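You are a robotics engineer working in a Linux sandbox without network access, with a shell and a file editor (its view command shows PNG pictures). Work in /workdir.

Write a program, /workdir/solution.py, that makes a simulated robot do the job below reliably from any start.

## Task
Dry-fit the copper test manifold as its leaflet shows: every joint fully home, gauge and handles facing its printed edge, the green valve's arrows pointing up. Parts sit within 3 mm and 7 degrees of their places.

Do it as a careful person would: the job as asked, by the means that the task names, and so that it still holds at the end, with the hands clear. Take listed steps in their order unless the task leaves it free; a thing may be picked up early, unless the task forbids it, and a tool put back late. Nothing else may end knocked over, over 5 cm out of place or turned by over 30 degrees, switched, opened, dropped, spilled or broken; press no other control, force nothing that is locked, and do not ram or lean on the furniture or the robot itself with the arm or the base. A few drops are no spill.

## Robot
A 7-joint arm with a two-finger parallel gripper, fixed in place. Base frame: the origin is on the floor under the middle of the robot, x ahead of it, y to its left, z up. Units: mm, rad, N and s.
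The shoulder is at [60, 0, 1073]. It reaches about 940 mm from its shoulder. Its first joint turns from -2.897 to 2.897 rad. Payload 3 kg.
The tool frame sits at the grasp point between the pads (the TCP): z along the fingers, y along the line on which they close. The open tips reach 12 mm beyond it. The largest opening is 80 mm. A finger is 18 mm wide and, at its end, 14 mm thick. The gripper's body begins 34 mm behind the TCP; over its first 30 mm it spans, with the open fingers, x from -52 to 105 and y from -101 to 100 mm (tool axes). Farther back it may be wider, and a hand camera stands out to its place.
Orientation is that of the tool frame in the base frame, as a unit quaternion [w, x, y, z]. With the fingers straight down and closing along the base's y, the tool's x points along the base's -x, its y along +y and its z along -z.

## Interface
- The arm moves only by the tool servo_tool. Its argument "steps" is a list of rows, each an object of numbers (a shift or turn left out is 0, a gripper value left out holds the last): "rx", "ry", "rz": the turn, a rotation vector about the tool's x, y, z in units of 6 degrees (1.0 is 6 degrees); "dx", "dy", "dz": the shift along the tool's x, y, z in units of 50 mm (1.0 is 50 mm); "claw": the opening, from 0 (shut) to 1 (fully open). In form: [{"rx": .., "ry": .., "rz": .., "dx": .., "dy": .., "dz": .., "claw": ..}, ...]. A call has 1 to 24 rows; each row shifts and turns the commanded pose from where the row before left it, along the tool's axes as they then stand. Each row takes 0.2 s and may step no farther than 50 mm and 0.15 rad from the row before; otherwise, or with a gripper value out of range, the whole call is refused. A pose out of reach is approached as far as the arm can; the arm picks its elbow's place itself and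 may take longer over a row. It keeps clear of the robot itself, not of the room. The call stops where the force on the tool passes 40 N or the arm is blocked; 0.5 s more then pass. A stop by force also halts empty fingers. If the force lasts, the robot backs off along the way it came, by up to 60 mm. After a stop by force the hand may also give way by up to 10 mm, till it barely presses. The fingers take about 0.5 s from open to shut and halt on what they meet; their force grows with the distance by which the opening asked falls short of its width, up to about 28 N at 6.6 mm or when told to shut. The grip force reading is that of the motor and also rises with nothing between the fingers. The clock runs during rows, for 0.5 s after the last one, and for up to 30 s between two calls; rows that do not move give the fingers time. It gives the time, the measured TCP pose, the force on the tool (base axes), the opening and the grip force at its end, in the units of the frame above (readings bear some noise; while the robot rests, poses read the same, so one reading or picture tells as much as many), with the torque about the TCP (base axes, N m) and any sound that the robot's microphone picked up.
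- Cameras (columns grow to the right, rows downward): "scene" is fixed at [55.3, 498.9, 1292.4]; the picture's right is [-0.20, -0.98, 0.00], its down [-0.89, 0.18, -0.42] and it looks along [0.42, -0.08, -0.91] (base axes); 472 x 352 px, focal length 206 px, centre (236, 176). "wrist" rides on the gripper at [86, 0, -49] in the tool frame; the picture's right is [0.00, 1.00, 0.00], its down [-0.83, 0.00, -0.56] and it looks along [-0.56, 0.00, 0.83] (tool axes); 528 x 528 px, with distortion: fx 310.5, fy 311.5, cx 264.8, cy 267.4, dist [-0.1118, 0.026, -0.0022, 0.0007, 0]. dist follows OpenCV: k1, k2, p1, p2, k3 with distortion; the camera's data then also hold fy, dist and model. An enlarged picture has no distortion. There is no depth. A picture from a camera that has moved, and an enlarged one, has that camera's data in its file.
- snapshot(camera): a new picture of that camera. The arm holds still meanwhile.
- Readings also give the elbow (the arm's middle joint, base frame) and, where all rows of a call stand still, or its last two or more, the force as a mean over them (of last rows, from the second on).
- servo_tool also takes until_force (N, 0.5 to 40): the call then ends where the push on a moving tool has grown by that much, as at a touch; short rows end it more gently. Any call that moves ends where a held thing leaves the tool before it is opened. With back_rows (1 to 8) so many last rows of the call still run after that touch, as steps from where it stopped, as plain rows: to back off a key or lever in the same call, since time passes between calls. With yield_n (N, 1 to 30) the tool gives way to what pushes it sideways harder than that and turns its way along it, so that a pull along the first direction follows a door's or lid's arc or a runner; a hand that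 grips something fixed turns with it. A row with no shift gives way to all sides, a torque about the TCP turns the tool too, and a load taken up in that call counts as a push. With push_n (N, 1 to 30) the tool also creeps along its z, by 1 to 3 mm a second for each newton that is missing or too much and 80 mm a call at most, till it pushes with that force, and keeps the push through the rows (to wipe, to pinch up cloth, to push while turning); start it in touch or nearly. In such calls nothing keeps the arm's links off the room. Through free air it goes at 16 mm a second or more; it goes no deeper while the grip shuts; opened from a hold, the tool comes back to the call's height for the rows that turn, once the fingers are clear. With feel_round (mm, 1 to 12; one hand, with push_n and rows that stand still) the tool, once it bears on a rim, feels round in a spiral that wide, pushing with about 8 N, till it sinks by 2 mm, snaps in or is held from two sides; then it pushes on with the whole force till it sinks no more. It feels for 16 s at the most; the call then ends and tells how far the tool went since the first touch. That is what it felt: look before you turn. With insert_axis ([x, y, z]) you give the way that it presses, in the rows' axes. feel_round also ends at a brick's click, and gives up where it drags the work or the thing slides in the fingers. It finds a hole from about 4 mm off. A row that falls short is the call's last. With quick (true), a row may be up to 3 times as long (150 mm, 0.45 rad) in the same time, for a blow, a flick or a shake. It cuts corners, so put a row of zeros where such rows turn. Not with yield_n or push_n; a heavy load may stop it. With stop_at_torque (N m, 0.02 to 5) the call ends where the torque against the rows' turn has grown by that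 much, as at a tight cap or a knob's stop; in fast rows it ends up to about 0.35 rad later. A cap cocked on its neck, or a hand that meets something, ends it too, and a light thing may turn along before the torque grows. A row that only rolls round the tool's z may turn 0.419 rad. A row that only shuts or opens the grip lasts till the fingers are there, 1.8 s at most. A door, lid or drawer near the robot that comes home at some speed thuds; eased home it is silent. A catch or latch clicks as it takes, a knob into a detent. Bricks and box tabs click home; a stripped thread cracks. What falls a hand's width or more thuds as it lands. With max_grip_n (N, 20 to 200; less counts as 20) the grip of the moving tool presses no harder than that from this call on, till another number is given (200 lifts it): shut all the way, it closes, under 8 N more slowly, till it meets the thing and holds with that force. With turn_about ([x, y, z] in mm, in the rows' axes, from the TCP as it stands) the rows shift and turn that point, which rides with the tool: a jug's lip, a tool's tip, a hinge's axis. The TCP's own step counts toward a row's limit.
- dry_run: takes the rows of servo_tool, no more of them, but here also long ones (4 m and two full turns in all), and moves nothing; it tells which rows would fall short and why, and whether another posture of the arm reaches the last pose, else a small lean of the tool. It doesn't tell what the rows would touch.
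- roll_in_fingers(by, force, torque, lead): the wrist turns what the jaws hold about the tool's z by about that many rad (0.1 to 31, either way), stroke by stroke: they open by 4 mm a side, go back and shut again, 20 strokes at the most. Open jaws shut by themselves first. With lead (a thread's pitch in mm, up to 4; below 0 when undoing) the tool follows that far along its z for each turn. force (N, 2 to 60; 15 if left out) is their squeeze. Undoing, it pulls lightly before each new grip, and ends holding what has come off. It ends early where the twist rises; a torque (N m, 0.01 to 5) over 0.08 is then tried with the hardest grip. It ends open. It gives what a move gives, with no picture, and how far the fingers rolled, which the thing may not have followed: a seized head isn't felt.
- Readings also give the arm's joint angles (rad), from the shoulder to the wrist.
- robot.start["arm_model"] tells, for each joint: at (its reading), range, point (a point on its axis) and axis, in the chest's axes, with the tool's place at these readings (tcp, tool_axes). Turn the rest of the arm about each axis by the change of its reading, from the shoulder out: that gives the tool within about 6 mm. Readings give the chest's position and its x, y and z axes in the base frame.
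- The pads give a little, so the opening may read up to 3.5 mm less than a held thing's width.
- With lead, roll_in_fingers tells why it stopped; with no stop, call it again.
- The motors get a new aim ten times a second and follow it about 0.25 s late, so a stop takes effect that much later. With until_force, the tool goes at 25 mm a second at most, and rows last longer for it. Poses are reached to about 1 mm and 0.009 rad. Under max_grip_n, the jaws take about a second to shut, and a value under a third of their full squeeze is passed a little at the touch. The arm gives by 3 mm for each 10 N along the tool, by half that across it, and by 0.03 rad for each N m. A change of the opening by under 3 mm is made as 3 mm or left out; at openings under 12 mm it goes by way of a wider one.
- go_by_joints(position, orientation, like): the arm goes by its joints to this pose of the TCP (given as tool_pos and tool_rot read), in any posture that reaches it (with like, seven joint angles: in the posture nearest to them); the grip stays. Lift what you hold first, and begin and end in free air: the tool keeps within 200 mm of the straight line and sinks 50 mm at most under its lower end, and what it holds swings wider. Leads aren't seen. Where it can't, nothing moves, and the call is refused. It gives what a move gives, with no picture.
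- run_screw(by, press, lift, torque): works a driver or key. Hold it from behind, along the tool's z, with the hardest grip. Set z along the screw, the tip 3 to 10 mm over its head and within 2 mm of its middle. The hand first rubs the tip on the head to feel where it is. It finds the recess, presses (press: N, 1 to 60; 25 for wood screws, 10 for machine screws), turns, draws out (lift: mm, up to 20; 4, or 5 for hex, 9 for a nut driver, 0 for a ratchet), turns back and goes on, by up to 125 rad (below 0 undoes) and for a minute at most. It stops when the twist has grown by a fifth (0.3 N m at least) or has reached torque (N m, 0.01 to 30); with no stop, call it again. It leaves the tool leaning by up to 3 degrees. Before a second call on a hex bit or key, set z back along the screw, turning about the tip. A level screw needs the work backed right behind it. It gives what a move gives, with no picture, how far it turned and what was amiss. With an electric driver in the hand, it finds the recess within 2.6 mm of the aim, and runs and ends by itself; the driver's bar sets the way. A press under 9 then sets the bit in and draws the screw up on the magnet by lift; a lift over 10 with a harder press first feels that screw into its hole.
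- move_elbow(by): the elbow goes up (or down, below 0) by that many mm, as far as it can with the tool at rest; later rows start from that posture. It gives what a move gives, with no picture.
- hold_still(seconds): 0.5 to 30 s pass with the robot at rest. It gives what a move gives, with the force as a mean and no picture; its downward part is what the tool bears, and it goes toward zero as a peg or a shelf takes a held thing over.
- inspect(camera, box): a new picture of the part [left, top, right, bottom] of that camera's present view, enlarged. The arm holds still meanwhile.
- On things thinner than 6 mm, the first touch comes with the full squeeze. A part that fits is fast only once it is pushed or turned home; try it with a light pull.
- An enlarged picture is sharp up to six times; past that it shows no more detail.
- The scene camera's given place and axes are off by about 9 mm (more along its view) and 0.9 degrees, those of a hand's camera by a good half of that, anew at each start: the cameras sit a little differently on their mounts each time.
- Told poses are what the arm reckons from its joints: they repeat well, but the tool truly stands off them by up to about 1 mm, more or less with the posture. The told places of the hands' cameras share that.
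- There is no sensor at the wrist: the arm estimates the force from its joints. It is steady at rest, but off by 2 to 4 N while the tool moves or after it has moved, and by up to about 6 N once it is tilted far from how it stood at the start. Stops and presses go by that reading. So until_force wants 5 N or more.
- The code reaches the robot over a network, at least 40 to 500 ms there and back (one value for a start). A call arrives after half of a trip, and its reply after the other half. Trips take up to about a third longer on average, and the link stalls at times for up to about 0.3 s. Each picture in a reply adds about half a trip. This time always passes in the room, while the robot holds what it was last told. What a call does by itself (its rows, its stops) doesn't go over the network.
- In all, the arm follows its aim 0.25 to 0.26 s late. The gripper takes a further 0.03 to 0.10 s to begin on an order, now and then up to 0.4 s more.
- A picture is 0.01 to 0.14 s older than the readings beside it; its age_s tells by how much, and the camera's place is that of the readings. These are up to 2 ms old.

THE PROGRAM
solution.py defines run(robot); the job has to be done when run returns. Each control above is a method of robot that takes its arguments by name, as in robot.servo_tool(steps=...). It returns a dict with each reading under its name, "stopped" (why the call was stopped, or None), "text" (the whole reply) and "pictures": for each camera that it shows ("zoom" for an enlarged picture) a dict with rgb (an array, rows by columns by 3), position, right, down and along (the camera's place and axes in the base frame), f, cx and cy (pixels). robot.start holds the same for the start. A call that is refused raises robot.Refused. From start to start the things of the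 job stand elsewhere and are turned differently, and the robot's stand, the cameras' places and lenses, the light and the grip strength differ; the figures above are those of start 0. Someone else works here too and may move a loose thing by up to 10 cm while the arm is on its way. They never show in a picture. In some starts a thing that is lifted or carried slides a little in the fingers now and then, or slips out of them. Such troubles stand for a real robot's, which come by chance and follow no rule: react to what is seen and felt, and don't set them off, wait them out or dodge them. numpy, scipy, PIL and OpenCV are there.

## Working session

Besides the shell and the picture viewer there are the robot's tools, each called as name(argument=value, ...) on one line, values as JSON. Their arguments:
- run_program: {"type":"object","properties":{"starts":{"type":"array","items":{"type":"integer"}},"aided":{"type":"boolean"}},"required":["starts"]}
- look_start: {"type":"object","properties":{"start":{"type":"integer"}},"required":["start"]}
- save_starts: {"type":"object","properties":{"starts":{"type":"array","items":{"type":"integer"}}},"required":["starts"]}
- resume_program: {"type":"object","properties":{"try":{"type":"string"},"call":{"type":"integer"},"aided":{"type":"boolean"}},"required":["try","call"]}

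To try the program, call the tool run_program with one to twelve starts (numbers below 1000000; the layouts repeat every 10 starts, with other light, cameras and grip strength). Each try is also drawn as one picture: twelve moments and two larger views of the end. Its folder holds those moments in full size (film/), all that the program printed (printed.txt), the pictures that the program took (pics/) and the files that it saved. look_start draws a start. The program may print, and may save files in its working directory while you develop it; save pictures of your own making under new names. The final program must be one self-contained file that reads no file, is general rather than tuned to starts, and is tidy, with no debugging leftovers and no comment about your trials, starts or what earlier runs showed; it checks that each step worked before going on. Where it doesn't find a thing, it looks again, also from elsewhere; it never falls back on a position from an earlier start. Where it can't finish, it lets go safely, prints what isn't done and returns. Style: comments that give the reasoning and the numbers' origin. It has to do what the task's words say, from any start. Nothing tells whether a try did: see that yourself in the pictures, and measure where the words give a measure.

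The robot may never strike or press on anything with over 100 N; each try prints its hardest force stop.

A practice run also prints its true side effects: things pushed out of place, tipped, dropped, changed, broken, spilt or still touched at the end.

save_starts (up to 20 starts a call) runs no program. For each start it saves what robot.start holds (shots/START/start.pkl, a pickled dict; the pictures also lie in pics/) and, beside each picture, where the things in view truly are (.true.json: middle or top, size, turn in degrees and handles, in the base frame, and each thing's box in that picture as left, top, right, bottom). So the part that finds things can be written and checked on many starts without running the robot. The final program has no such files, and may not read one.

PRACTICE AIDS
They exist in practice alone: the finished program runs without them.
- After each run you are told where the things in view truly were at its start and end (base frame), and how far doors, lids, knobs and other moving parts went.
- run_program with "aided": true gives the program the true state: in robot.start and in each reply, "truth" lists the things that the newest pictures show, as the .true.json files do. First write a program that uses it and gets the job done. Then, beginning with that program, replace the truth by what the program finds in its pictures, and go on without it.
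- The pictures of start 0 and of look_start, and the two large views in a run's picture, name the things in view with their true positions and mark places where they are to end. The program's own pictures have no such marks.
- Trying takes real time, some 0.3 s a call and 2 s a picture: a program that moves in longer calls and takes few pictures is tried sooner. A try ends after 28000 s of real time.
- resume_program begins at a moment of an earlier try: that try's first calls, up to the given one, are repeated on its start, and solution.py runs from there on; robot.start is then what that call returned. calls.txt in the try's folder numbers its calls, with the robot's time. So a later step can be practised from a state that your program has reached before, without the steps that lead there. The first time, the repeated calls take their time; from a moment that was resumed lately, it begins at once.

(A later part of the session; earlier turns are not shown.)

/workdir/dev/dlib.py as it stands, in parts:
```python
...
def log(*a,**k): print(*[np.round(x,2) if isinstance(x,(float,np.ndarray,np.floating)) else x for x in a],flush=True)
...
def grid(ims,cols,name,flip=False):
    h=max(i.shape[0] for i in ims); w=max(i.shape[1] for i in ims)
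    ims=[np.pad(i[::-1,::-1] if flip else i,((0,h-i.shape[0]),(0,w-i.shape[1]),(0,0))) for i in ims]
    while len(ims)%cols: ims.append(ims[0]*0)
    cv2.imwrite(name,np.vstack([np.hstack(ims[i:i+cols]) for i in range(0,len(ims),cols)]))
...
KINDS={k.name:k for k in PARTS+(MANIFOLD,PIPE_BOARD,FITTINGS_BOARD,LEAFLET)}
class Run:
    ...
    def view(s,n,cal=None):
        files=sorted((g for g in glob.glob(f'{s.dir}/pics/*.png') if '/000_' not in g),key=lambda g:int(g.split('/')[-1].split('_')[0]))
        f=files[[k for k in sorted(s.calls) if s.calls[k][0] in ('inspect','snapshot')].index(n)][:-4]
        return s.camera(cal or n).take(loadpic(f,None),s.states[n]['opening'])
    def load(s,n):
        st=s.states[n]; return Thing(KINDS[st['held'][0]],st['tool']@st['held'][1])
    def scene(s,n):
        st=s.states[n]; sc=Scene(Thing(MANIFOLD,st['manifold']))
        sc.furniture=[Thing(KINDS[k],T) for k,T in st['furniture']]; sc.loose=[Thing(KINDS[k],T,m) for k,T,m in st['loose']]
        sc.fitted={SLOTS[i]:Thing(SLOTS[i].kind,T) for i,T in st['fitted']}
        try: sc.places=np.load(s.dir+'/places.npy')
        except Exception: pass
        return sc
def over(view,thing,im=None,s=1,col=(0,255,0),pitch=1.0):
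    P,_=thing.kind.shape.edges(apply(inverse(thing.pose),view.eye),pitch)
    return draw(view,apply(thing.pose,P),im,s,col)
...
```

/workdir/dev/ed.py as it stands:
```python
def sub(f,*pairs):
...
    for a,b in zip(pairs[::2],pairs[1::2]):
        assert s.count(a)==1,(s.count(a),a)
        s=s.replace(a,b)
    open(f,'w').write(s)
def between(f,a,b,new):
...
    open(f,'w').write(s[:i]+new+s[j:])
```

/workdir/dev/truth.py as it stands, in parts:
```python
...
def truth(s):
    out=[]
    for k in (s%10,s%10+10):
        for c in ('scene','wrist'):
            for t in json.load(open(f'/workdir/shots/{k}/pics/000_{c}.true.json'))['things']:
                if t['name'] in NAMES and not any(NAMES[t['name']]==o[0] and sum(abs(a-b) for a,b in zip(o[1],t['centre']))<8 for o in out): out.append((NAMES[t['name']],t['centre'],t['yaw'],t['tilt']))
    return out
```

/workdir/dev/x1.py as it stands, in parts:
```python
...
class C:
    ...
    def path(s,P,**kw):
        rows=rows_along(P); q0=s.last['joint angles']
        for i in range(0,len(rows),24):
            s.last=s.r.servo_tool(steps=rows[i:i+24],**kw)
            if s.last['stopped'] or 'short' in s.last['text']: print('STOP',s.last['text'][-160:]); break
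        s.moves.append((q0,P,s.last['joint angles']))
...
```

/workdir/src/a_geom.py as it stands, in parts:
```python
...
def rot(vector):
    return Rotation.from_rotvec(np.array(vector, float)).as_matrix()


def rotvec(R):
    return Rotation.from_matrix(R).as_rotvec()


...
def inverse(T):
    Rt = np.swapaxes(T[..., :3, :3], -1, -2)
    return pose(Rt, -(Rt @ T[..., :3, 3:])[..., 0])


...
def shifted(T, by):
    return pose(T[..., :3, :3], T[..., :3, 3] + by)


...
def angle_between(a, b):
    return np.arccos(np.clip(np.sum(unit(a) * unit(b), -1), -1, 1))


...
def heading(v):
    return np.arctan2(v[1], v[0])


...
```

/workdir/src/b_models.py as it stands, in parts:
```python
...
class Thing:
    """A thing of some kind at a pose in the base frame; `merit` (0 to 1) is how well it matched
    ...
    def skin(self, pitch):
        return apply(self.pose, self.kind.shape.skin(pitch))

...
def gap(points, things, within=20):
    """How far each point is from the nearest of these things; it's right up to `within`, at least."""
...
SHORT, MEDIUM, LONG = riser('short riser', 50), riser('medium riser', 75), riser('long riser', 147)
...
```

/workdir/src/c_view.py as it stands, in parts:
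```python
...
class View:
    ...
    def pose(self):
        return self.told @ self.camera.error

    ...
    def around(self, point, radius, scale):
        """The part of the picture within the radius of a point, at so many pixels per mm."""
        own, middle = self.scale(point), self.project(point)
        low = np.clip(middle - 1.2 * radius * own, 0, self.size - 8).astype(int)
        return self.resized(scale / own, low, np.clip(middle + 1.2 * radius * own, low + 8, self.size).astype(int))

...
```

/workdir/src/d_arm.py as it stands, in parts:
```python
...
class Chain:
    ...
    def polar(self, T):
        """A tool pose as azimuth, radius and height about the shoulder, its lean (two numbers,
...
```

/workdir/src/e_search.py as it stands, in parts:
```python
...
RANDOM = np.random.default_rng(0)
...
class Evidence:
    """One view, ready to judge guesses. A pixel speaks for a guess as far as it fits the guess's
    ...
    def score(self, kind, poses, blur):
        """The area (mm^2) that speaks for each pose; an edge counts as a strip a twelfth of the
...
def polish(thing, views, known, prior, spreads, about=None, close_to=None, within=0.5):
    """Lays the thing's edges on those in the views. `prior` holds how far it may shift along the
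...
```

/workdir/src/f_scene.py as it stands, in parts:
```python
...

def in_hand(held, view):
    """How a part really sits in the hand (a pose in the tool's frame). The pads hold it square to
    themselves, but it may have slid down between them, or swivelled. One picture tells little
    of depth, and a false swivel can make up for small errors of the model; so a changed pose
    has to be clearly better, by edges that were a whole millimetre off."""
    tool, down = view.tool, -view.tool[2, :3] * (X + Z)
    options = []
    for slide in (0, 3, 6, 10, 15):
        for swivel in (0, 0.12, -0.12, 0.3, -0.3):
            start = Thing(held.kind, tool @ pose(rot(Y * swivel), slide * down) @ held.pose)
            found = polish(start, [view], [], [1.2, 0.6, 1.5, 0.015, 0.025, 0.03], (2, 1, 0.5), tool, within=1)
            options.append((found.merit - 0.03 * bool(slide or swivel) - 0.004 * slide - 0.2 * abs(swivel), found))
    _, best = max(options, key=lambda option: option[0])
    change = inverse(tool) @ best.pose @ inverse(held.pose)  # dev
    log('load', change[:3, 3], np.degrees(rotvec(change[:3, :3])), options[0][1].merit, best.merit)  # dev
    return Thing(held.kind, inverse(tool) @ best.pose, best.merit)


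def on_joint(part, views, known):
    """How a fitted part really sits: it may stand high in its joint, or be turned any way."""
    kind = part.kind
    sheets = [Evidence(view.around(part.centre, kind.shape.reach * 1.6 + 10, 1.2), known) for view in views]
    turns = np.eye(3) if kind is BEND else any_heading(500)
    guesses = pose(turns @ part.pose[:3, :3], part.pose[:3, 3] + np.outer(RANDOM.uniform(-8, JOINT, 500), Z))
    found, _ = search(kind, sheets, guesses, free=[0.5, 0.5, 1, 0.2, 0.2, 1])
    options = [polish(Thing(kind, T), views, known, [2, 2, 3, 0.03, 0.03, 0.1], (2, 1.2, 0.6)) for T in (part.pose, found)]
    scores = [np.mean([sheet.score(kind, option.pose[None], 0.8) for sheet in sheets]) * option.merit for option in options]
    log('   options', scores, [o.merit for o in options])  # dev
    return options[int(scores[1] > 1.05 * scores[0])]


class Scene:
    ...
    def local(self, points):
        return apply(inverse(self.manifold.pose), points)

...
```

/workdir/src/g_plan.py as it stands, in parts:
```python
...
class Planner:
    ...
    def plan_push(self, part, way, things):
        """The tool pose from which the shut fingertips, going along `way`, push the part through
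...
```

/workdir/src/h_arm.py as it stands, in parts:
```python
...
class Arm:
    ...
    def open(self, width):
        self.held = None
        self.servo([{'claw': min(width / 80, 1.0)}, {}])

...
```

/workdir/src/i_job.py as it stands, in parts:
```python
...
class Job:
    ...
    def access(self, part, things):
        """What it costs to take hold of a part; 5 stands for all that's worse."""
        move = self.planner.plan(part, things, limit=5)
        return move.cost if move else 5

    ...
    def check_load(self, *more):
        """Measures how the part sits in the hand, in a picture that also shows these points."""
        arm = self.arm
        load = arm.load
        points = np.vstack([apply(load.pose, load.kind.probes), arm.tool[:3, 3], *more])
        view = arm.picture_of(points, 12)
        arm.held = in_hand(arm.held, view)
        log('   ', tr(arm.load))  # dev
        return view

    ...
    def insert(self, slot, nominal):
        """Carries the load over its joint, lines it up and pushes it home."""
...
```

```bash
cd /workdir; export OMP_NUM_THREADS=1 OPENBLAS_NUM_THREADS=1; cat dev/w2.py; cat dev/cover.py | sed -n 1,60p; grep -n "LEAFLET\|PALM\b\|def fingers" -A4 src/b_models.py | cut -c1-170 | head -60; sed -n '/def map_bench/,/def rested/p' src/f_scene.py; grep furniture runs/014_start25/log.txt
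```

```text
import sys; sys.path.insert(0,'/workdir/dev')
from dlib import *
np.set_printoptions(precision=2,suppress=True,linewidth=220)
for name,n,kind,slot in (('013_start26',172,MEDIUM,SLOTS[3]),):
    r=Run(name); sc=r.scene(n); st=dict(r.start,pictures=pickle.load(open('/workdir/shots/10/start.pkl','rb'))['pictures'])
    class R: start=st
    job=Job(R); job.scene=sc; pl=job.planner; pl.bench=sc.bench
    sc.loose=[t for t in sc.loose if t.merit>.55]
    part=[t for t in sc.loose if t.kind is kind][-1]; print(name,sc.local(part.centre))
    for k in range(5):
        t=time.time(); m,d=job.plan_move(part,slot,job.things(part))
        if m: print('move',d,m.cost); break
        b=job.blocker(part); print('blocker',b and b.kind.name,time.time()-t)
        if b: sc.loose.remove(b); continue
        p=job.best_push(part)
        if p is None: print('none'); break
        part.pose=shifted(part.pose,p[1]-5*unit(p[1])); print(pl.chain.polar(p[0]),sc.local(part.centre),time.time()-t)
# kinematic mock: random placements of one part, with the assembly built up to its slot
import sys; sys.path.insert(0,'/workdir/dev')
import dlib
from dlib import *
from scipy.spatial import ConvexHull
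cv2.setNumThreads(1)
dlib.log=lambda *a:None; dlib.trace=lambda *a:None
class Mock:
    class Refused(Exception): pass
    def __init__(s,start): s.start=start; s.ch=Chain(start); s.q=np.array(start['joint angles']); s.T=s.ch.forward(s.q[None])[0][0]; s.w=80.; s.width=0; s.n=0
    def reply(s,text=''):
        x,y,z,w=Rotation.from_matrix(s.T[:3,:3]).as_quat(); s.n+=1
        return {'tool_pos':s.T[:3,3].copy(),'tool_rot':[w,x,y,z],'grip_width':s.w,'joint angles':s.q,'stopped':None,'text':text,'force':[0,0,0],'t':0}
    def servo_tool(s,steps,**k):
        for r in steps:
            if 'claw' in r: s.w=max(r['claw']*80,s.width)
            T=s.T@pose(rot(np.radians(6)*np.array([r.get(a,0) for a in('rx','ry','rz')])),50*np.array([r.get(a,0) for a in('dx','dy','dz')]))
            q=s.ch.follow(s.q,[T,T])
            if q is None: return s.reply('out of reach')
            s.q,s.T=q[-1],T
        return s.reply()
    def go_by_joints(s,position,orientation,like):
        w,x,y,z=orientation; s.T=pose(Rotation.from_quat([x,y,z,w]).as_matrix(),position); s.q=np.array(like); return s.reply()
def rests(kind):
    P=kind.shape.skin(3); h=ConvexHull(P); out=[]
    for eq,sx in zip(h.equations,h.simplices):
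        n=eq[:3]; d=-(eq[3]+n@kind.balance); foot=kind.balance+d*n
        F=P[P@n+eq[3]>-0.4]
        R=frame_along(-n).T; Q=(F-foot)@R.T
        try: ok=(ConvexHull(Q[:,:2]).equations[:,2]<-0.3).all()
        except Exception: ok=False
        if ok and not any(angle_between(n,m)<0.2 for m,_ in out): out.append((n,R))
    return [R for _,R in out]
def rest_for(kind,mode,rng):
    if mode=='stand': return kind.standing
    if mode=='upside': return rot(X*np.pi)
    if kind is WHEEL: return [rot(X*0.17)@rot(Y*np.pi/2),rot(X*np.pi/2)][int(rng.random()<0.2)]
    if kind is COCK: return [rot(X*-0.25)@rot(Y*np.pi/2),rot(X*np.pi/2)][int(rng.random()<0.2)]
    if kind is GAUGE: return rot(X*np.pi/2*rng.choice([-1,1]))
    if kind is TAIL: return rot(X*np.radians(84))
    if kind is SILENCER: return rot(X*np.radians(99))
    return rot(X*np.pi/2)
def trial(seed,kind,mode):
    rng=np.random.default_rng(seed); s=10+seed%10
    rb=Mock(pickle.load(open(f'/workdir/shots/{s}/start.pkl','rb'))); job=Job(rb); arm=job.arm
    Mp,f,l,pl=pickle.load(open(f'/workdir/dev/scene{s}.pkl','rb')); sc=job.scene=Scene(Thing(MANIFOLD,Mp)); sc.places=pl[(sc.local(pl)[:,1]>-240)&(sc.local(pl)[:,1]<100)&(sc.local(pl)[:,0]<420)]
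    sc.furniture=[Thing(KINDS[n],T) for n,T in f]; job.planner.bench=sc.bench; arm.ceiling=sc.bench+340
    slots=[x for x in SLOTS if x.kind is kind]; slot=slots[rng.integers(len(slots))]
    R=rot(Z*rng.uniform(-np.pi,np.pi))@rest_for(kind,mode,rng)@rot(Z*0.13*kind.spins)
    while True:
        p=apply(Mp,(rng.uniform(-470,460),rng.uniform(-245,130),0)); T=pose(R,p-R@kind.shape.centre)
        T[2,3]+=sc.bench-apply(T,kind.shape.skin(3))[:,2].min(); part=Thing(kind,T)
        if gap(part.skin(3),sc.things()).min()>1.5: break
    sc.loose=[part]; arm.now=rb.reply(); arm.shift(Z*60); story=[sc.local(part.centre).round()[:2].astype(int).tolist()]
    for x in SLOTS[:SLOTS.index(slot)]:
        if len(sc.fitted)==0 and job.in_the_way(None) is part: story.append('early'); break
        sc.fitted[x]=Thing(x.kind,Mp@x.pose)
    fails=0
    for k in range(7):
        try:
177:LEAFLET = Kind('leaflet', [Box((-210, 0, 5), (210, 3, 303), PAPER, pose(rot(-X * np.pi / 6)))], PAPER)
178-PARTS = (SHORT, MEDIUM, LONG, COCK, WHEEL, CHECK, TAIL, SILENCER, GAUGE, BEND)
179-
180-
181-class Slot:
--
207:def fingers(opening, pad=0.0):
208-    """The two fingers in the tool's frame, in slices, since they spread toward the palm."""
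209-    return [Box((-x - pad, side * (opening / 2 - pad), z0 - pad), (x + pad, side * (opening / 2 + y + pad), z1 + pad), ANY)
210-            for side in (1, -1)
211-            for x, y, z0, z1 in ((9, 14.5, -10, 12), (10.5, 20, -20, -10), (10.5, 26.5, -36, -20))]
--
215:PALM = [Box((-22, -103, -55), (22, 110, -34), ANY), Box((-32, -103, -105), (32, 110, -55), ANY),
216-        Box((-52, -26, -100), (-30, 26, -42), ANY), Box((68, -19, -76), (106, 19, -34), ANY),
217-        Box((20, -9, -105), (80, 9, -55), ANY), round_z(-210, -105, 46, ANY),
218-        Box((-30, -90, -170), (30, 0, -105), ANY)]
    def map_bench(self, views):
        """Finds where the bench is, by its plain grey; the floor and the next table are tinted."""
        x, y = np.meshgrid(np.arange(-620, 621, 10), np.arange(-420, 321, 10))
        points = apply(self.manifold.pose, np.dstack([x, y, 0 * x]))
        seen = grey = 0
        for view in (view.resized(0.4) for view in views):
            bare = (view.clear() > 0) & np.isinf(view.render(self.things())[0])
            plain = bare & (np.linalg.norm(view.tint(), axis=2) < 0.07) & (view.rgb.max(2) > 50)
            seen, grey = (n + sample(m.astype(np.float32), view.project(points)) for n, m in ((seen, bare), (grey, plain)))
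        bench = ((seen > 0.9) & (grey > 0.5 * seen)) | (gap(points, self.things()) < 25)
        regions, _ = ndimage.label(ndimage.distance_transform_edt(np.pad(bench, 1))[1:-1, 1:-1] * 10 > 55)
        self.places = points[(regions == regions[(x == 0) & (y == 0)]) & (y < 100)]

    def rested(self, part, views, known):
[47 115s] furniture ((pipe board [-288.  -59.] 0.64) (fittings board [331. -65.] 0.66) (leaflet [-52. 163.] 0.68)) 3144
```

```bash
cd /workdir; export OMP_NUM_THREADS=1 OPENBLAS_NUM_THREADS=1; cat > dev/w.py <<'E'
import sys; sys.path.insert(0,'/workdir/dev')
from dlib import *
def mk(name,n):
    r=Run(name); sc=r.scene(n); st=dict(r.start,pictures=pickle.load(open('/workdir/shots/10/start.pkl','rb'))['pictures'])
    class R: start=st
    job=Job(R); job.scene=sc; job.planner.bench=sc.bench
    return r,job
if __name__=='__main__':
  r,job=mk('014_start25',471); sc=job.scene; pl=job.planner
  part=[t for t in sc.loose if t.kind is SHORT and t.merit>.5][-1]
  Mi=inverse(sc.manifold.pose)
  print(sc.local(part.centre),(Mi@part.pose)[:3,2],[(t.kind.name,(Mi@t.pose)[:3,3].round(),np.degrees(heading((Mi@t.pose)[:3,0]))) for t in sc.furniture],sc.local(pl.chain.shoulder))
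  things=job.things(part); axis=heading(part.pose[:3,2])
  for ahead in rot(np.outer(axis+np.arange(4)*np.pi/2,Z))[...,0]:
    print('dir',Mi[:3,:3]@ahead)
    for L in (20,40,70,100,140,190):
        moved=Thing(part.kind,shifted(part.pose,L*ahead))
        s=pl.plan_push(part,(L+5)*ahead,things)
        print('   ',L,sc.local(moved.centre).round(),gap(moved.skin(4),things).min().round(1),np.linalg.norm((sc.places-moved.centre)[:,:2],axis=1).min().round(),job.access(moved,things),None if s is None else pl.chain.polar(s))
E
python dev/w.py
```

```text
[ 78.08 147.38   7.85] [-0.98 -0.21 -0.01] [('pipe board', array([-288.,  -59.,   -0.]), np.float64(6.795954399639562)), ('fittings board', array([331., -65.,  -0.]), np.float64(5.74499950643192)), ('leaflet', array([-52., 163.,   0.]), np.float64(-1.8642083771419542))] [  61.56 -567.99  343.05]
dir [-0.98 -0.21  0.  ]
    20 [ 59. 143.   8.] 5.8 53.0 5 None
    40 [ 39. 139.   8.] 10.3 49.0 5 None
    70 [ 10. 133.   8.] 17.3 43.0 5 None
    100 [-20. 127.   8.] 24.2 37.0 5 None
    140 [-59. 119.   8.] 33.7 29.0 5 None
    190 [-108.  108.    8.] 45.6 18.0 5 None
dir [ 0.21 -0.98  0.  ]
    20 [ 82. 128.   8.] 20.0 38.0 5 None
    40 [ 86. 108.   8.] 39.3 19.0 5 None
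    70 [93. 79.  8.] 21.2 3.0 5 None
    100 [99. 50.  8.] -7.1 1.0 5 None
    140 [107.  10.   8.] -8.1 3.0 5 None
    190 [117. -39.   8.] -7.7 3.0 5 None
dir [0.98 0.21 0.  ]
    20 [ 98. 152.   8.] -1.4 62.0 5 None
    40 [117. 156.   8.] -1.2 66.0 5 None
    70 [147. 162.   8.] -1.3 72.0 5 None
    100 [176. 168.   8.] -0.9 78.0 5 None
    140 [215. 176.   8.] 30.3 86.0 5 None
    190 [264. 187.   8.] 35.3 97.0 5 None
dir [-0.21  0.98  0.  ]
    20 [ 74. 167.   8.] -1.3 77.0 5 None
    40 [ 70. 187.   8.] 4.0 97.0 5 None
    70 [ 64. 216.   8.] 29.3 126.0 5 None
    100 [ 57. 245.   8.] 54.5 155.0 5 None
    140 [ 49. 284.   8.] 88.1 194.0 5 None
    190 [ 39. 333.   8.] 20.2 243.0 5 None
```

```bash
cd /workdir; grep -h "\] touch" runs/01[2-4]*/log.txt | awk '{print $4}' | sort -n | awk '{a[NR]=$1} END{print NR; for(i=1;i<=8;i++) printf "%s ",a[i]; print ""; print a[int(NR/2)]; for(i=NR-12;i<=NR;i++) printf "%s ",a[i]; print ""}'; grep -h "\] round\|\] push " runs/01[2-4]*/log.txt | cut -c1-120 | head; grep -h "\] load" runs/01[2-4]*/log.txt | awk -F'[][]' '{split($4,a," "); split($6,b," "); if (a[1]^2+a[3]^2>9 || b[2]^2>9) print}' | head -20; cat src/h_arm.py; sed -n 42,132p src/e_search.py
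```

```text
187
-2.65 -1.76 -1.66 -1.30 -1.10 -1.06 -1.00 -0.99 
0.05
16.02 16.05 16.21 16.56 16.73 16.97 17.03 17.06 17.06 17.30 17.86 20.19 22.15 
[112 214s] round -0.35 [-1.34  0.1 ] stopped in row 2: it sank and bears again, or is held from two sides; the commanded
[169 284s] round -0.74 [-1.2  -0.81] stopped in row 2: it sank and bears again, or is held from two sides; the commanded
[199 328s] round -1.25 [0.05 0.63] stopped in row 2: it sank and bears again, or is held from two sides; the commanded p
[68 150s] round 0.28 [-0.37 -0.07] stopped in row 2: it sank and bears again, or is held from two sides; the commanded p
[177 287s] round 0.02 [0.59 0.59] stopped in row 2: it sank and bears again, or is held from two sides; the commanded po
[212 321s] round -0.43 [-0.55  0.18] stopped in row 2: it sank and bears again, or is held from two sides; the commanded
[108 195s] round -0.27 [-1.11 -0.72] stopped in row 2: it sank and bears again, or is held from two sides; the commanded
[192 291s] push 0.94 (-0.50 0.60 1.30) [ 0.1  -0.99]
[79 221s] round -0.82 [-0.4   0.31] stopped in row 2: it sank and bears again, or is held from two sides; the commanded 
[113 248s] push -0.48 (-2.20 2.60 11.40) [1.24 0.77]
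[533 679s] load [-1.81  0.01  0.82] [0.01 4.13 0.01] 0.77 0.83
[117 254s] load [-0.91  0.03 -0.88] [-0.21  6.13  0.24] 0.63 0.78
[488 631s] load [-1.16  0.07 -1.39] [-0.02  6.28 -0.01] 0.75 0.98
[106 198s] load [ 0.21 -0.02  7.51] [-0.23  0.33  0.  ] 0.66 0.95
[381 477s] load [ 9.01 -0.88  2.34] [ 0.27  0.35 -1.77] 0.39 0.52
[383 479s] load [10.76 -0.02  3.24] [-0.04 -8.72 -0.64] 0.46 0.67
[385 481s] load [10.41 -0.36  4.29] [ 0.11  4.9  -0.21] 0.35 0.64
[389 480s] load [ 0.15 -0.32  4.7 ] [-0.1   1.3   2.41] 0.82 0.91
[557 628s] load [-1.55  0.08 -1.88] [-0.28 16.75  0.07] 0.78 0.94
[565 644s] load [ 0.21 -0.07  1.16] [ 0.25 -6.9   0.02] 0.92 0.98
[528 645s] load [-0.7   0.01 -0.54] [ 0.02  6.35 -0.01] 0.77 0.98


# ----------------------------------------------------------------------------- moving

class Mishap(Exception):
    """A step went otherwise than planned; the job looks afresh and tries again."""


class Dropped(Mishap):
    """The fingers are empty when they shouldn't be."""


class Arm:
    """The robot's calls, with a check of each reply."""

    def __init__(self, robot):
        self.robot, self.now = robot, robot.start
        self.chain = Chain(robot.start)
        self.planner = Planner(self.chain)
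        self.lens = robot.start['pictures']['wrist']
        self.camera = Camera(inverse(self.tool) @ told_pose(self.lens))
        self.held = None    # the part between the fingers, posed in the tool's frame
        self.ceiling = self.chain.shoulder[2]       # a height at which the hand clears everything

    @property
    def tool(self):
        w, x, y, z = self.now['tool_rot']
        return pose(Rotation.from_quat([x, y, z, w]).as_matrix(), self.now['tool_pos'])

    @property
    def opening(self):
        return self.now['grip_width']

    @property
    def loose_opening(self):
        """The opening that frees what the fingers are shut on."""
        return min(self.opening + PLAY, 80)

    @property
    def load(self):
        """The held part in the base frame."""
        return Thing(self.held.kind, self.tool @ self.held.pose)

    def call(self, control, **arguments):
        before = self.opening
        try:
            self.now = control(**arguments)
        except self.robot.Refused as refusal:
            raise Mishap(f'the robot refused a move ({refusal})') from None
        trace(self, arguments)  # dev
        if self.held and (self.opening < min(before - 7, 6) or 'left the tool' in self.now['text']):
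            raise Dropped(f'the {self.held.kind.name} slipped out of the fingers')

    def servo(self, rows, **options):
        self.call(self.robot.servo_tool, steps=rows, **options)

    def feel(self, path, force):
        """Goes along a path till the push has grown by the force; True if it has."""
        rows = rows_along(path)
        for first in range(0, len(rows), 24):
            self.servo(rows[first:first + 24], **({'until_force': force} if force else {}))
            if self.now['stopped']:
                return True
            if 'out of reach' in self.now['text']:
                self.planner.refused.append(path[-1])
                raise Mishap('the arm fell short of a pose')
        return False

    def land(self, goal, force, pitch, early):
        """Goes to a pose by touch; True if it got to within `early` of it. The force reading jumps
        by a few newtons as the arm starts, so a stop before that has to come twice to count."""
        for _ in range(2):
            self.feel(line(self.tool, goal, pitch), force)
            if np.linalg.norm((self.tool - goal)[:3, 3]) < early:
                return True
            log('  early', (self.tool - goal)[:3, 3], self.now['force'], self.now['stopped'])  # dev
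        return False

    def glide(self, path):
        """Goes along a path that should be free."""
        if self.feel(path, None):
            raise Mishap(f"the arm was stopped on its way ({self.now['stopped']})")

    def shift(self, by):
        self.glide(line(self.tool, shifted(self.tool, by)))

    def settle(self, goal):
        """Takes out what is left between the tool and a pose close by."""
        self.glide(line(self.tool, goal, 12))

    def open(self, width):
        self.held = None
        self.servo([{'claw': min(width / 80, 1.0)}, {}])

    def shut(self):
        self.servo([{'claw': 0.0}, {}, {}, {}])

    def outline(self):
        """Points on the fingers and on what they hold."""
        points = hand_points(self.opening)
        return points if self.held is None else np.vstack([points, self.held.skin(5)])

    @property
    def headroom(self):
        """The height at which the hand and its load clear everything."""
        return self.ceiling + (self.held.kind.height if self.held else 0)

    def go(self, goal, things, then=None):
        """Takes the tool to a goal by the lowest clear way, in a posture from which it can go on
        to the pose `then`. Rows let the elbow drift toward the joints' ends; where that would
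        cramp the arm, it goes high over everything by its joints, into a fresh posture."""
        planner, start, now = self.planner, self.tool, self.now['joint angles']
        then, points = goal if then is None else then, self.outline()
        (fresh,), (ease,) = self.chain.postures(then[None])
        cramped = []
        for legs, posture in planner.routes(now, start, goal, then, points, things, self.headroom):
            if self.chain.ease(posture) > min(ease[0] - 0.1, 0.08 if self.held else 0.22):
                return self.travel(legs)
            cramped.append((self.chain.ease(posture), legs))
        # The way down is found backward from a good posture at its end, so it leads to that.
        up = planner.way_up(now, start, points, things, self.headroom)
        for posture in fresh[ease > -1] if up else ():
            before = self.chain.follow(posture, line(then, goal))
            if before is not None and (down := planner.way_up(before[-1], goal, points, things, self.headroom)):
                self.travel(up[0])
                self.swing(down[0][-1][-1], down[1])
                return self.travel(backward(down[0]))
        if cramped:
            return self.travel(max(cramped, key=lambda route: route[0])[1])
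        planner.refused.append(then)
        raise Mishap('no clear way was found for the hand')

    def rise(self, things):
        """Takes the hand up over everything."""
        up = self.planner.way_up(self.now['joint angles'], self.tool, self.outline(), things, self.headroom)
        if up is None:
            raise Mishap('no clear way was found for the hand')
        self.travel(up[0])

    def swing(self, goal, posture):
        """Goes to a pose high up by the joints."""
        x, y, z, w = Rotation.from_matrix(goal[:3, :3]).as_quat().tolist()
        self.call(self.robot.go_by_joints, position=goal[:3, 3].tolist(), orientation=[w, x, y, z], like=posture.tolist())

    def travel(self, legs):
        """One call for each leg, since the arm cuts the corners within a call."""
        for leg in legs:
            if np.abs(leg[-1] - self.tool)[:3].dot([100, 100, 100, 1]).max() > 1.5:
                self.glide(np.concatenate([self.tool[None], leg[1:]]))

    def picture(self, point=None, radius=None):
        """The hand camera's whole view, or the part of it within a radius of a point."""
        if point is None:
            return self.camera.take(self.robot.snapshot(camera='wrist')['pictures']['wrist'], self.opening)
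        return self.picture_of(point[None], radius)

    def picture_of(self, points, margin):
        """An enlarged picture that shows these points, with a margin (mm) round each."""
        local = apply(inverse(self.tool @ self.camera.in_tool @ self.camera.error), points)
        size, scale = len(self.lens['rgb']), self.lens['f'] / np.maximum(local[:, 2:], 40)
        low, high = (np.clip((self.lens['cx'], self.lens['cy']) + edge((local[:, :2] + side * margin) * scale, 0), 0, size)
                     for edge, side in ((np.min, -1), (np.max, 1)))
        half = max((high - low).max() / 2, size / 12)     # it's sharp up to six times
        middle = np.clip((low + high) / 2, half, size - half)
        box = [int(round(edge)) for edge in (*(middle - half), *(middle + half))]
        return self.camera.take(self.robot.inspect(camera='wrist', box=box)['pictures']['zoom'], self.opening)
class Evidence:
    """One view, ready to judge guesses. A pixel speaks for a guess as far as it fits the guess's
    colour better than that of what is already known to be there."""

    def __init__(self, view, known):
        self.view, self.clear = view, view.clear()
        self.fits = view.colours()
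        self.depth, colour = view.render(known)
        expected = np.take_along_axis(self.fits, np.where(colour < 0, GREY, colour)[None], 0)
        self.gain = (self.fits - np.maximum(expected, 0.35)) * self.clear
        self.gain[ANY] = 0
        self.grain = view.grain() * self.clear
        self.depth = np.where(self.clear > 0, self.depth, 0)
        self.blurred = {}

    def maps(self, kind, blur):
        """The maps of gain and grain, blurred by so many pixels."""
        colours = tuple(sorted({s.colour for s in kind.shape.solids}))
        if (colours, blur) not in self.blurred:
            gain = np.zeros_like(self.gain)
            for c in colours:
                gain[c] = cv2.GaussianBlur(self.gain[c], (0, 0), blur)
            # Blur spreads a thin edge out, so it's raised again.
            grain = [cv2.GaussianBlur(g, (0, 0), blur) * np.hypot(1, blur / 1.5) for g in self.grain]
            self.blurred[colours, blur] = gain.reshape(len(gain), -1), [g.ravel() for g in grain]
        return self.blurred[colours, blur]

    def spots(self, P, points, slack):
        """The pixels (flat index and u, v) of each guess's points, and whether they're in sight."""
        uvw = points @ np.swapaxes(P[:, :, :3], 1, 2) + P[:, None, :, 3]
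        depth = np.maximum(uvw[..., 2], 1)
        u, v = uvw[..., 0] / depth, uvw[..., 1] / depth
        width, height = self.view.size
        inside = (u > 0) & (u < width - 1) & (v > 0) & (v < height - 1) & (depth > 20)
        index = np.where(inside, (v + 0.5).astype(np.int32) * width + (u + 0.5).astype(np.int32), 0)
        return index, u, v, inside & (depth < self.depth.ravel()[index] + slack)

    def facing(self, kind, poses):
        toward = ((self.view.eye - poses[:, :3, 3])[:, None] @ poses[:, :3, :3])[:, 0] - kind.shape.centre
        bins = (toward @ DIRECTIONS.T).argmax(1)
        return [column[bins] for column in looks_of(kind)], (self.view.matrix @ poses).astype(np.float32)

    def score(self, kind, poses, blur):
        """The area (mm^2) that speaks for each pose; an edge counts as a strip a twelfth of the
        thing's reach wide, and a missing one counts against it."""
        (faces, colours, area, edges, tangents, length), P = self.facing(kind, poses)
        gain, grain = self.maps(kind, blur)
        index, _, _, seen = self.spots(P, faces, 3 + blur)
        score = area * (gain[colours, index] * seen).sum(1)
        index, u, v, seen = self.spots(P, edges, 3 + blur)
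        step = tangents @ np.swapaxes(P[:, :, :3], 1, 2)
        du, dv = step[..., 0] - u * step[..., 2], step[..., 1] - v * step[..., 2]
        match = ((dv * dv - du * du) * grain[0][index] - 2 * du * dv * grain[1][index]) / (du * du + dv * dv + 1e-9)
        return score + kind.shape.reach / 12 * ((np.minimum(match, 1) - 0.25) * seen * length).sum(1)

    def tally(self, thing):
        """Of the thing's coloured faces: the share that is in sight, and the share that is in
        sight and has the right colour."""
        (faces, colours, *_), P = self.facing(thing.kind, thing.pose[None])
        index, _, _, seen = self.spots(P, faces, 3)
        counts = (colours != GREY) & (colours != ANY)
        fit = self.fits.reshape(len(self.fits), -1)[colours, index]
        return np.array([(seen & counts).sum(), (fit * (seen & counts)).sum()]) / max(counts.sum(), 8)


def search(kind, sheets, guesses, penalty=lambda kind, poses: 0, free=1, keep=24):
    """The best pose near any of the guesses, and its score. The best guesses breed: each is
    replaced by its best random neighbour, while the blur and the steps shrink together. Steps
    go by the pixel, so the sheets' scale sets how far the search reaches; `free` weights the
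    three shifts and three turns."""
    centre = kind.shape.centre
    pixel = 1 / np.mean([sheet.view.scale(apply(guesses[0], centre)) for sheet in sheets])

    def judge(poses, blur):
        return np.mean([sheet.score(kind, poses, blur) for sheet in sheets], 0) - penalty(kind, poses)

    scores = judge(guesses, 3.0)
    for blur in (3.0, 2.0, 1.3, 0.8):
        best = np.argsort(-scores)[:keep]
        guesses, keep = guesses[best], max(keep // 2, 3)
        for shrink in (1.0, 0.7, 0.5):
            poses = np.repeat(guesses, 14, 0)
            step = RANDOM.normal(0, blur * pixel * shrink, (len(poses), 6)) * free
            step *= RANDOM.random(step.shape) < 0.6
            step[::14] = 0
            R, middle = rot(step[:, 3:] * 2 / kind.shape.reach) @ poses[:, :3, :3], apply(poses, centre[None])[:, 0]
            poses = pose(R, middle + step[:, :3] - R @ centre)
            scores = judge(poses, blur).reshape(-1, 14)
            guesses, scores = poses[np.arange(len(scores)) * 14 + scores.argmax(1)], scores.max(1)
    return guesses[scores.argmax()], scores.max()
```

```bash
cd /workdir; export OMP_NUM_THREADS=1 OPENBLAS_NUM_THREADS=1; cat > dev/e1.py <<'E'
from ed import *
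between('f_scene','def in_hand(held, view):','def on_joint','''def in_hand(held, view, known):
    """How a part really sits in the hand (a pose in the tool's frame). The pads hold it square to
    themselves, but it may have slid down between them, or swivelled. One picture tells little
    of depth, and a false swivel can make up for small errors of the model; so a changed pose
    has to be clearly better, by edges that were a whole millimetre off."""
    kind, tool, down = held.kind, view.tool, -view.tool[2, :3] * (X + Z)
    options = []

    def consider(start, handicap):
        found = polish(Thing(kind, start), [view], [], [1.2, 0.6, 1.5, 0.015, 0.025, 0.03], (2, 1, 0.5), tool, within=1)
        options.append((found.merit - handicap, found))

    for slide in (0, 3, 6, 10, 15):
        for swivel in (0, 0.12, -0.12, 0.3, -0.3):
            consider(tool @ pose(rot(Y * swivel), slide * down) @ held.pose,
                     0.03 * bool(slide or swivel) + 0.004 * slide + 0.2 * abs(swivel))
    if max(option[0] for option in options) < 0.75:
        # It may have swung far round; its colours tell roughly where to.
        sheet = Evidence(view.around(tool[:3, 3], 2 * kind.shape.reach + 15, 1.5), known)
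        swivels, slides = RANDOM.uniform(-1.7, 1.7, (6000, 1)), RANDOM.normal(0, 5, (6000, 3))
        guesses = tool @ pose(rot(Y * swivels), slides * (X + Z) + 2 * Z) @ pose(p=-2 * Z) @ held.pose
        for guess in guesses[np.argsort(-sheet.score(kind, guesses, 1.3))[:20]]:
            consider(guess, 0.1)
    _, best = max(options, key=lambda option: option[0])
    change = inverse(tool) @ best.pose @ inverse(held.pose)  # dev
    log('load', change[:3, 3], np.degrees(rotvec(change[:3, :3])), options[0][1].merit, best.merit)  # dev
    return Thing(kind, inverse(tool) @ best.pose, best.merit)


''')
sub('i_job','arm.held = in_hand(arm.held, view)','arm.held = in_hand(arm.held, view, self.things())')
E
cat dev/ed.py; cd dev; python e1.py; cd ..; cat > dev/w2.py <<'E'
import sys; sys.path.insert(0,'/workdir/dev')
from dlib import *
r=Run('014_start25'); TR={}
with open(r.dir+'/truth.pkl','rb') as h:
    while True:
        try: n,t=pickle.load(h); TR[n]=t
        except EOFError: break
st=r.states[381]; held=Thing(KINDS[st['held'][0]],st['held'][1]); ims=[]
for n in (381,383,385):
    v=r.view(n); t=time.time(); h=in_hand(held,v,r.scene(n).things()); w=Thing(h.kind,v.tool@h.pose)
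    T=TR[n]; T=T['things'] if isinstance(T,dict) else T
    c=min(T,key=lambda t:np.linalg.norm(w.centre-t['centre'])); print(time.time()-t,c['centre']-w.centre,c['tilt'],np.degrees(angle_between(w.pose[:3,2],Z)))
    ims.append(cv2.resize(over(v,w),None,fx=.7,fy=.7))
grid(ims,3,'view/a.png')
E
python dev/w2.py
```

```text
def sub(f,*pairs):
    f='/workdir/src/'+f.replace('.py','')+'.py'; s=open(f).read()
    for a,b in zip(pairs[::2],pairs[1::2]):
        assert s.count(a)==1,(s.count(a),a)
        s=s.replace(a,b)
    open(f,'w').write(s)
def between(f,a,b,new):
    f='/workdir/src/'+f.replace('.py','')+'.py'; s=open(f).read(); assert s.count(a)==1,(s.count(a),a); i=s.index(a); j=s.index(b,i+1) if b else len(s)
    open(f,'w').write(s[:i]+new+s[j:])
load [ 3.68 -0.32 12.32] [  0.14 -48.32  -0.96] 0.39 0.91
0.7446284294128418 [ 0.95 -0.17 -0.08] 48 48.115229261962206
load [ 3.07 -0.41 12.8 ] [  0.25 -48.95  -0.8 ] 0.41 0.92
0.6971936225891113 [ 0.68 -1.09 -1.05] 48 49.250214776435115
load [ 4.75 -0.26 11.6 ] [  0.02 -48.19  -1.09] 0.39 0.89
0.6116337776184082 [-0.02  0.17  0.6 ] 40 39.932631992334414
```

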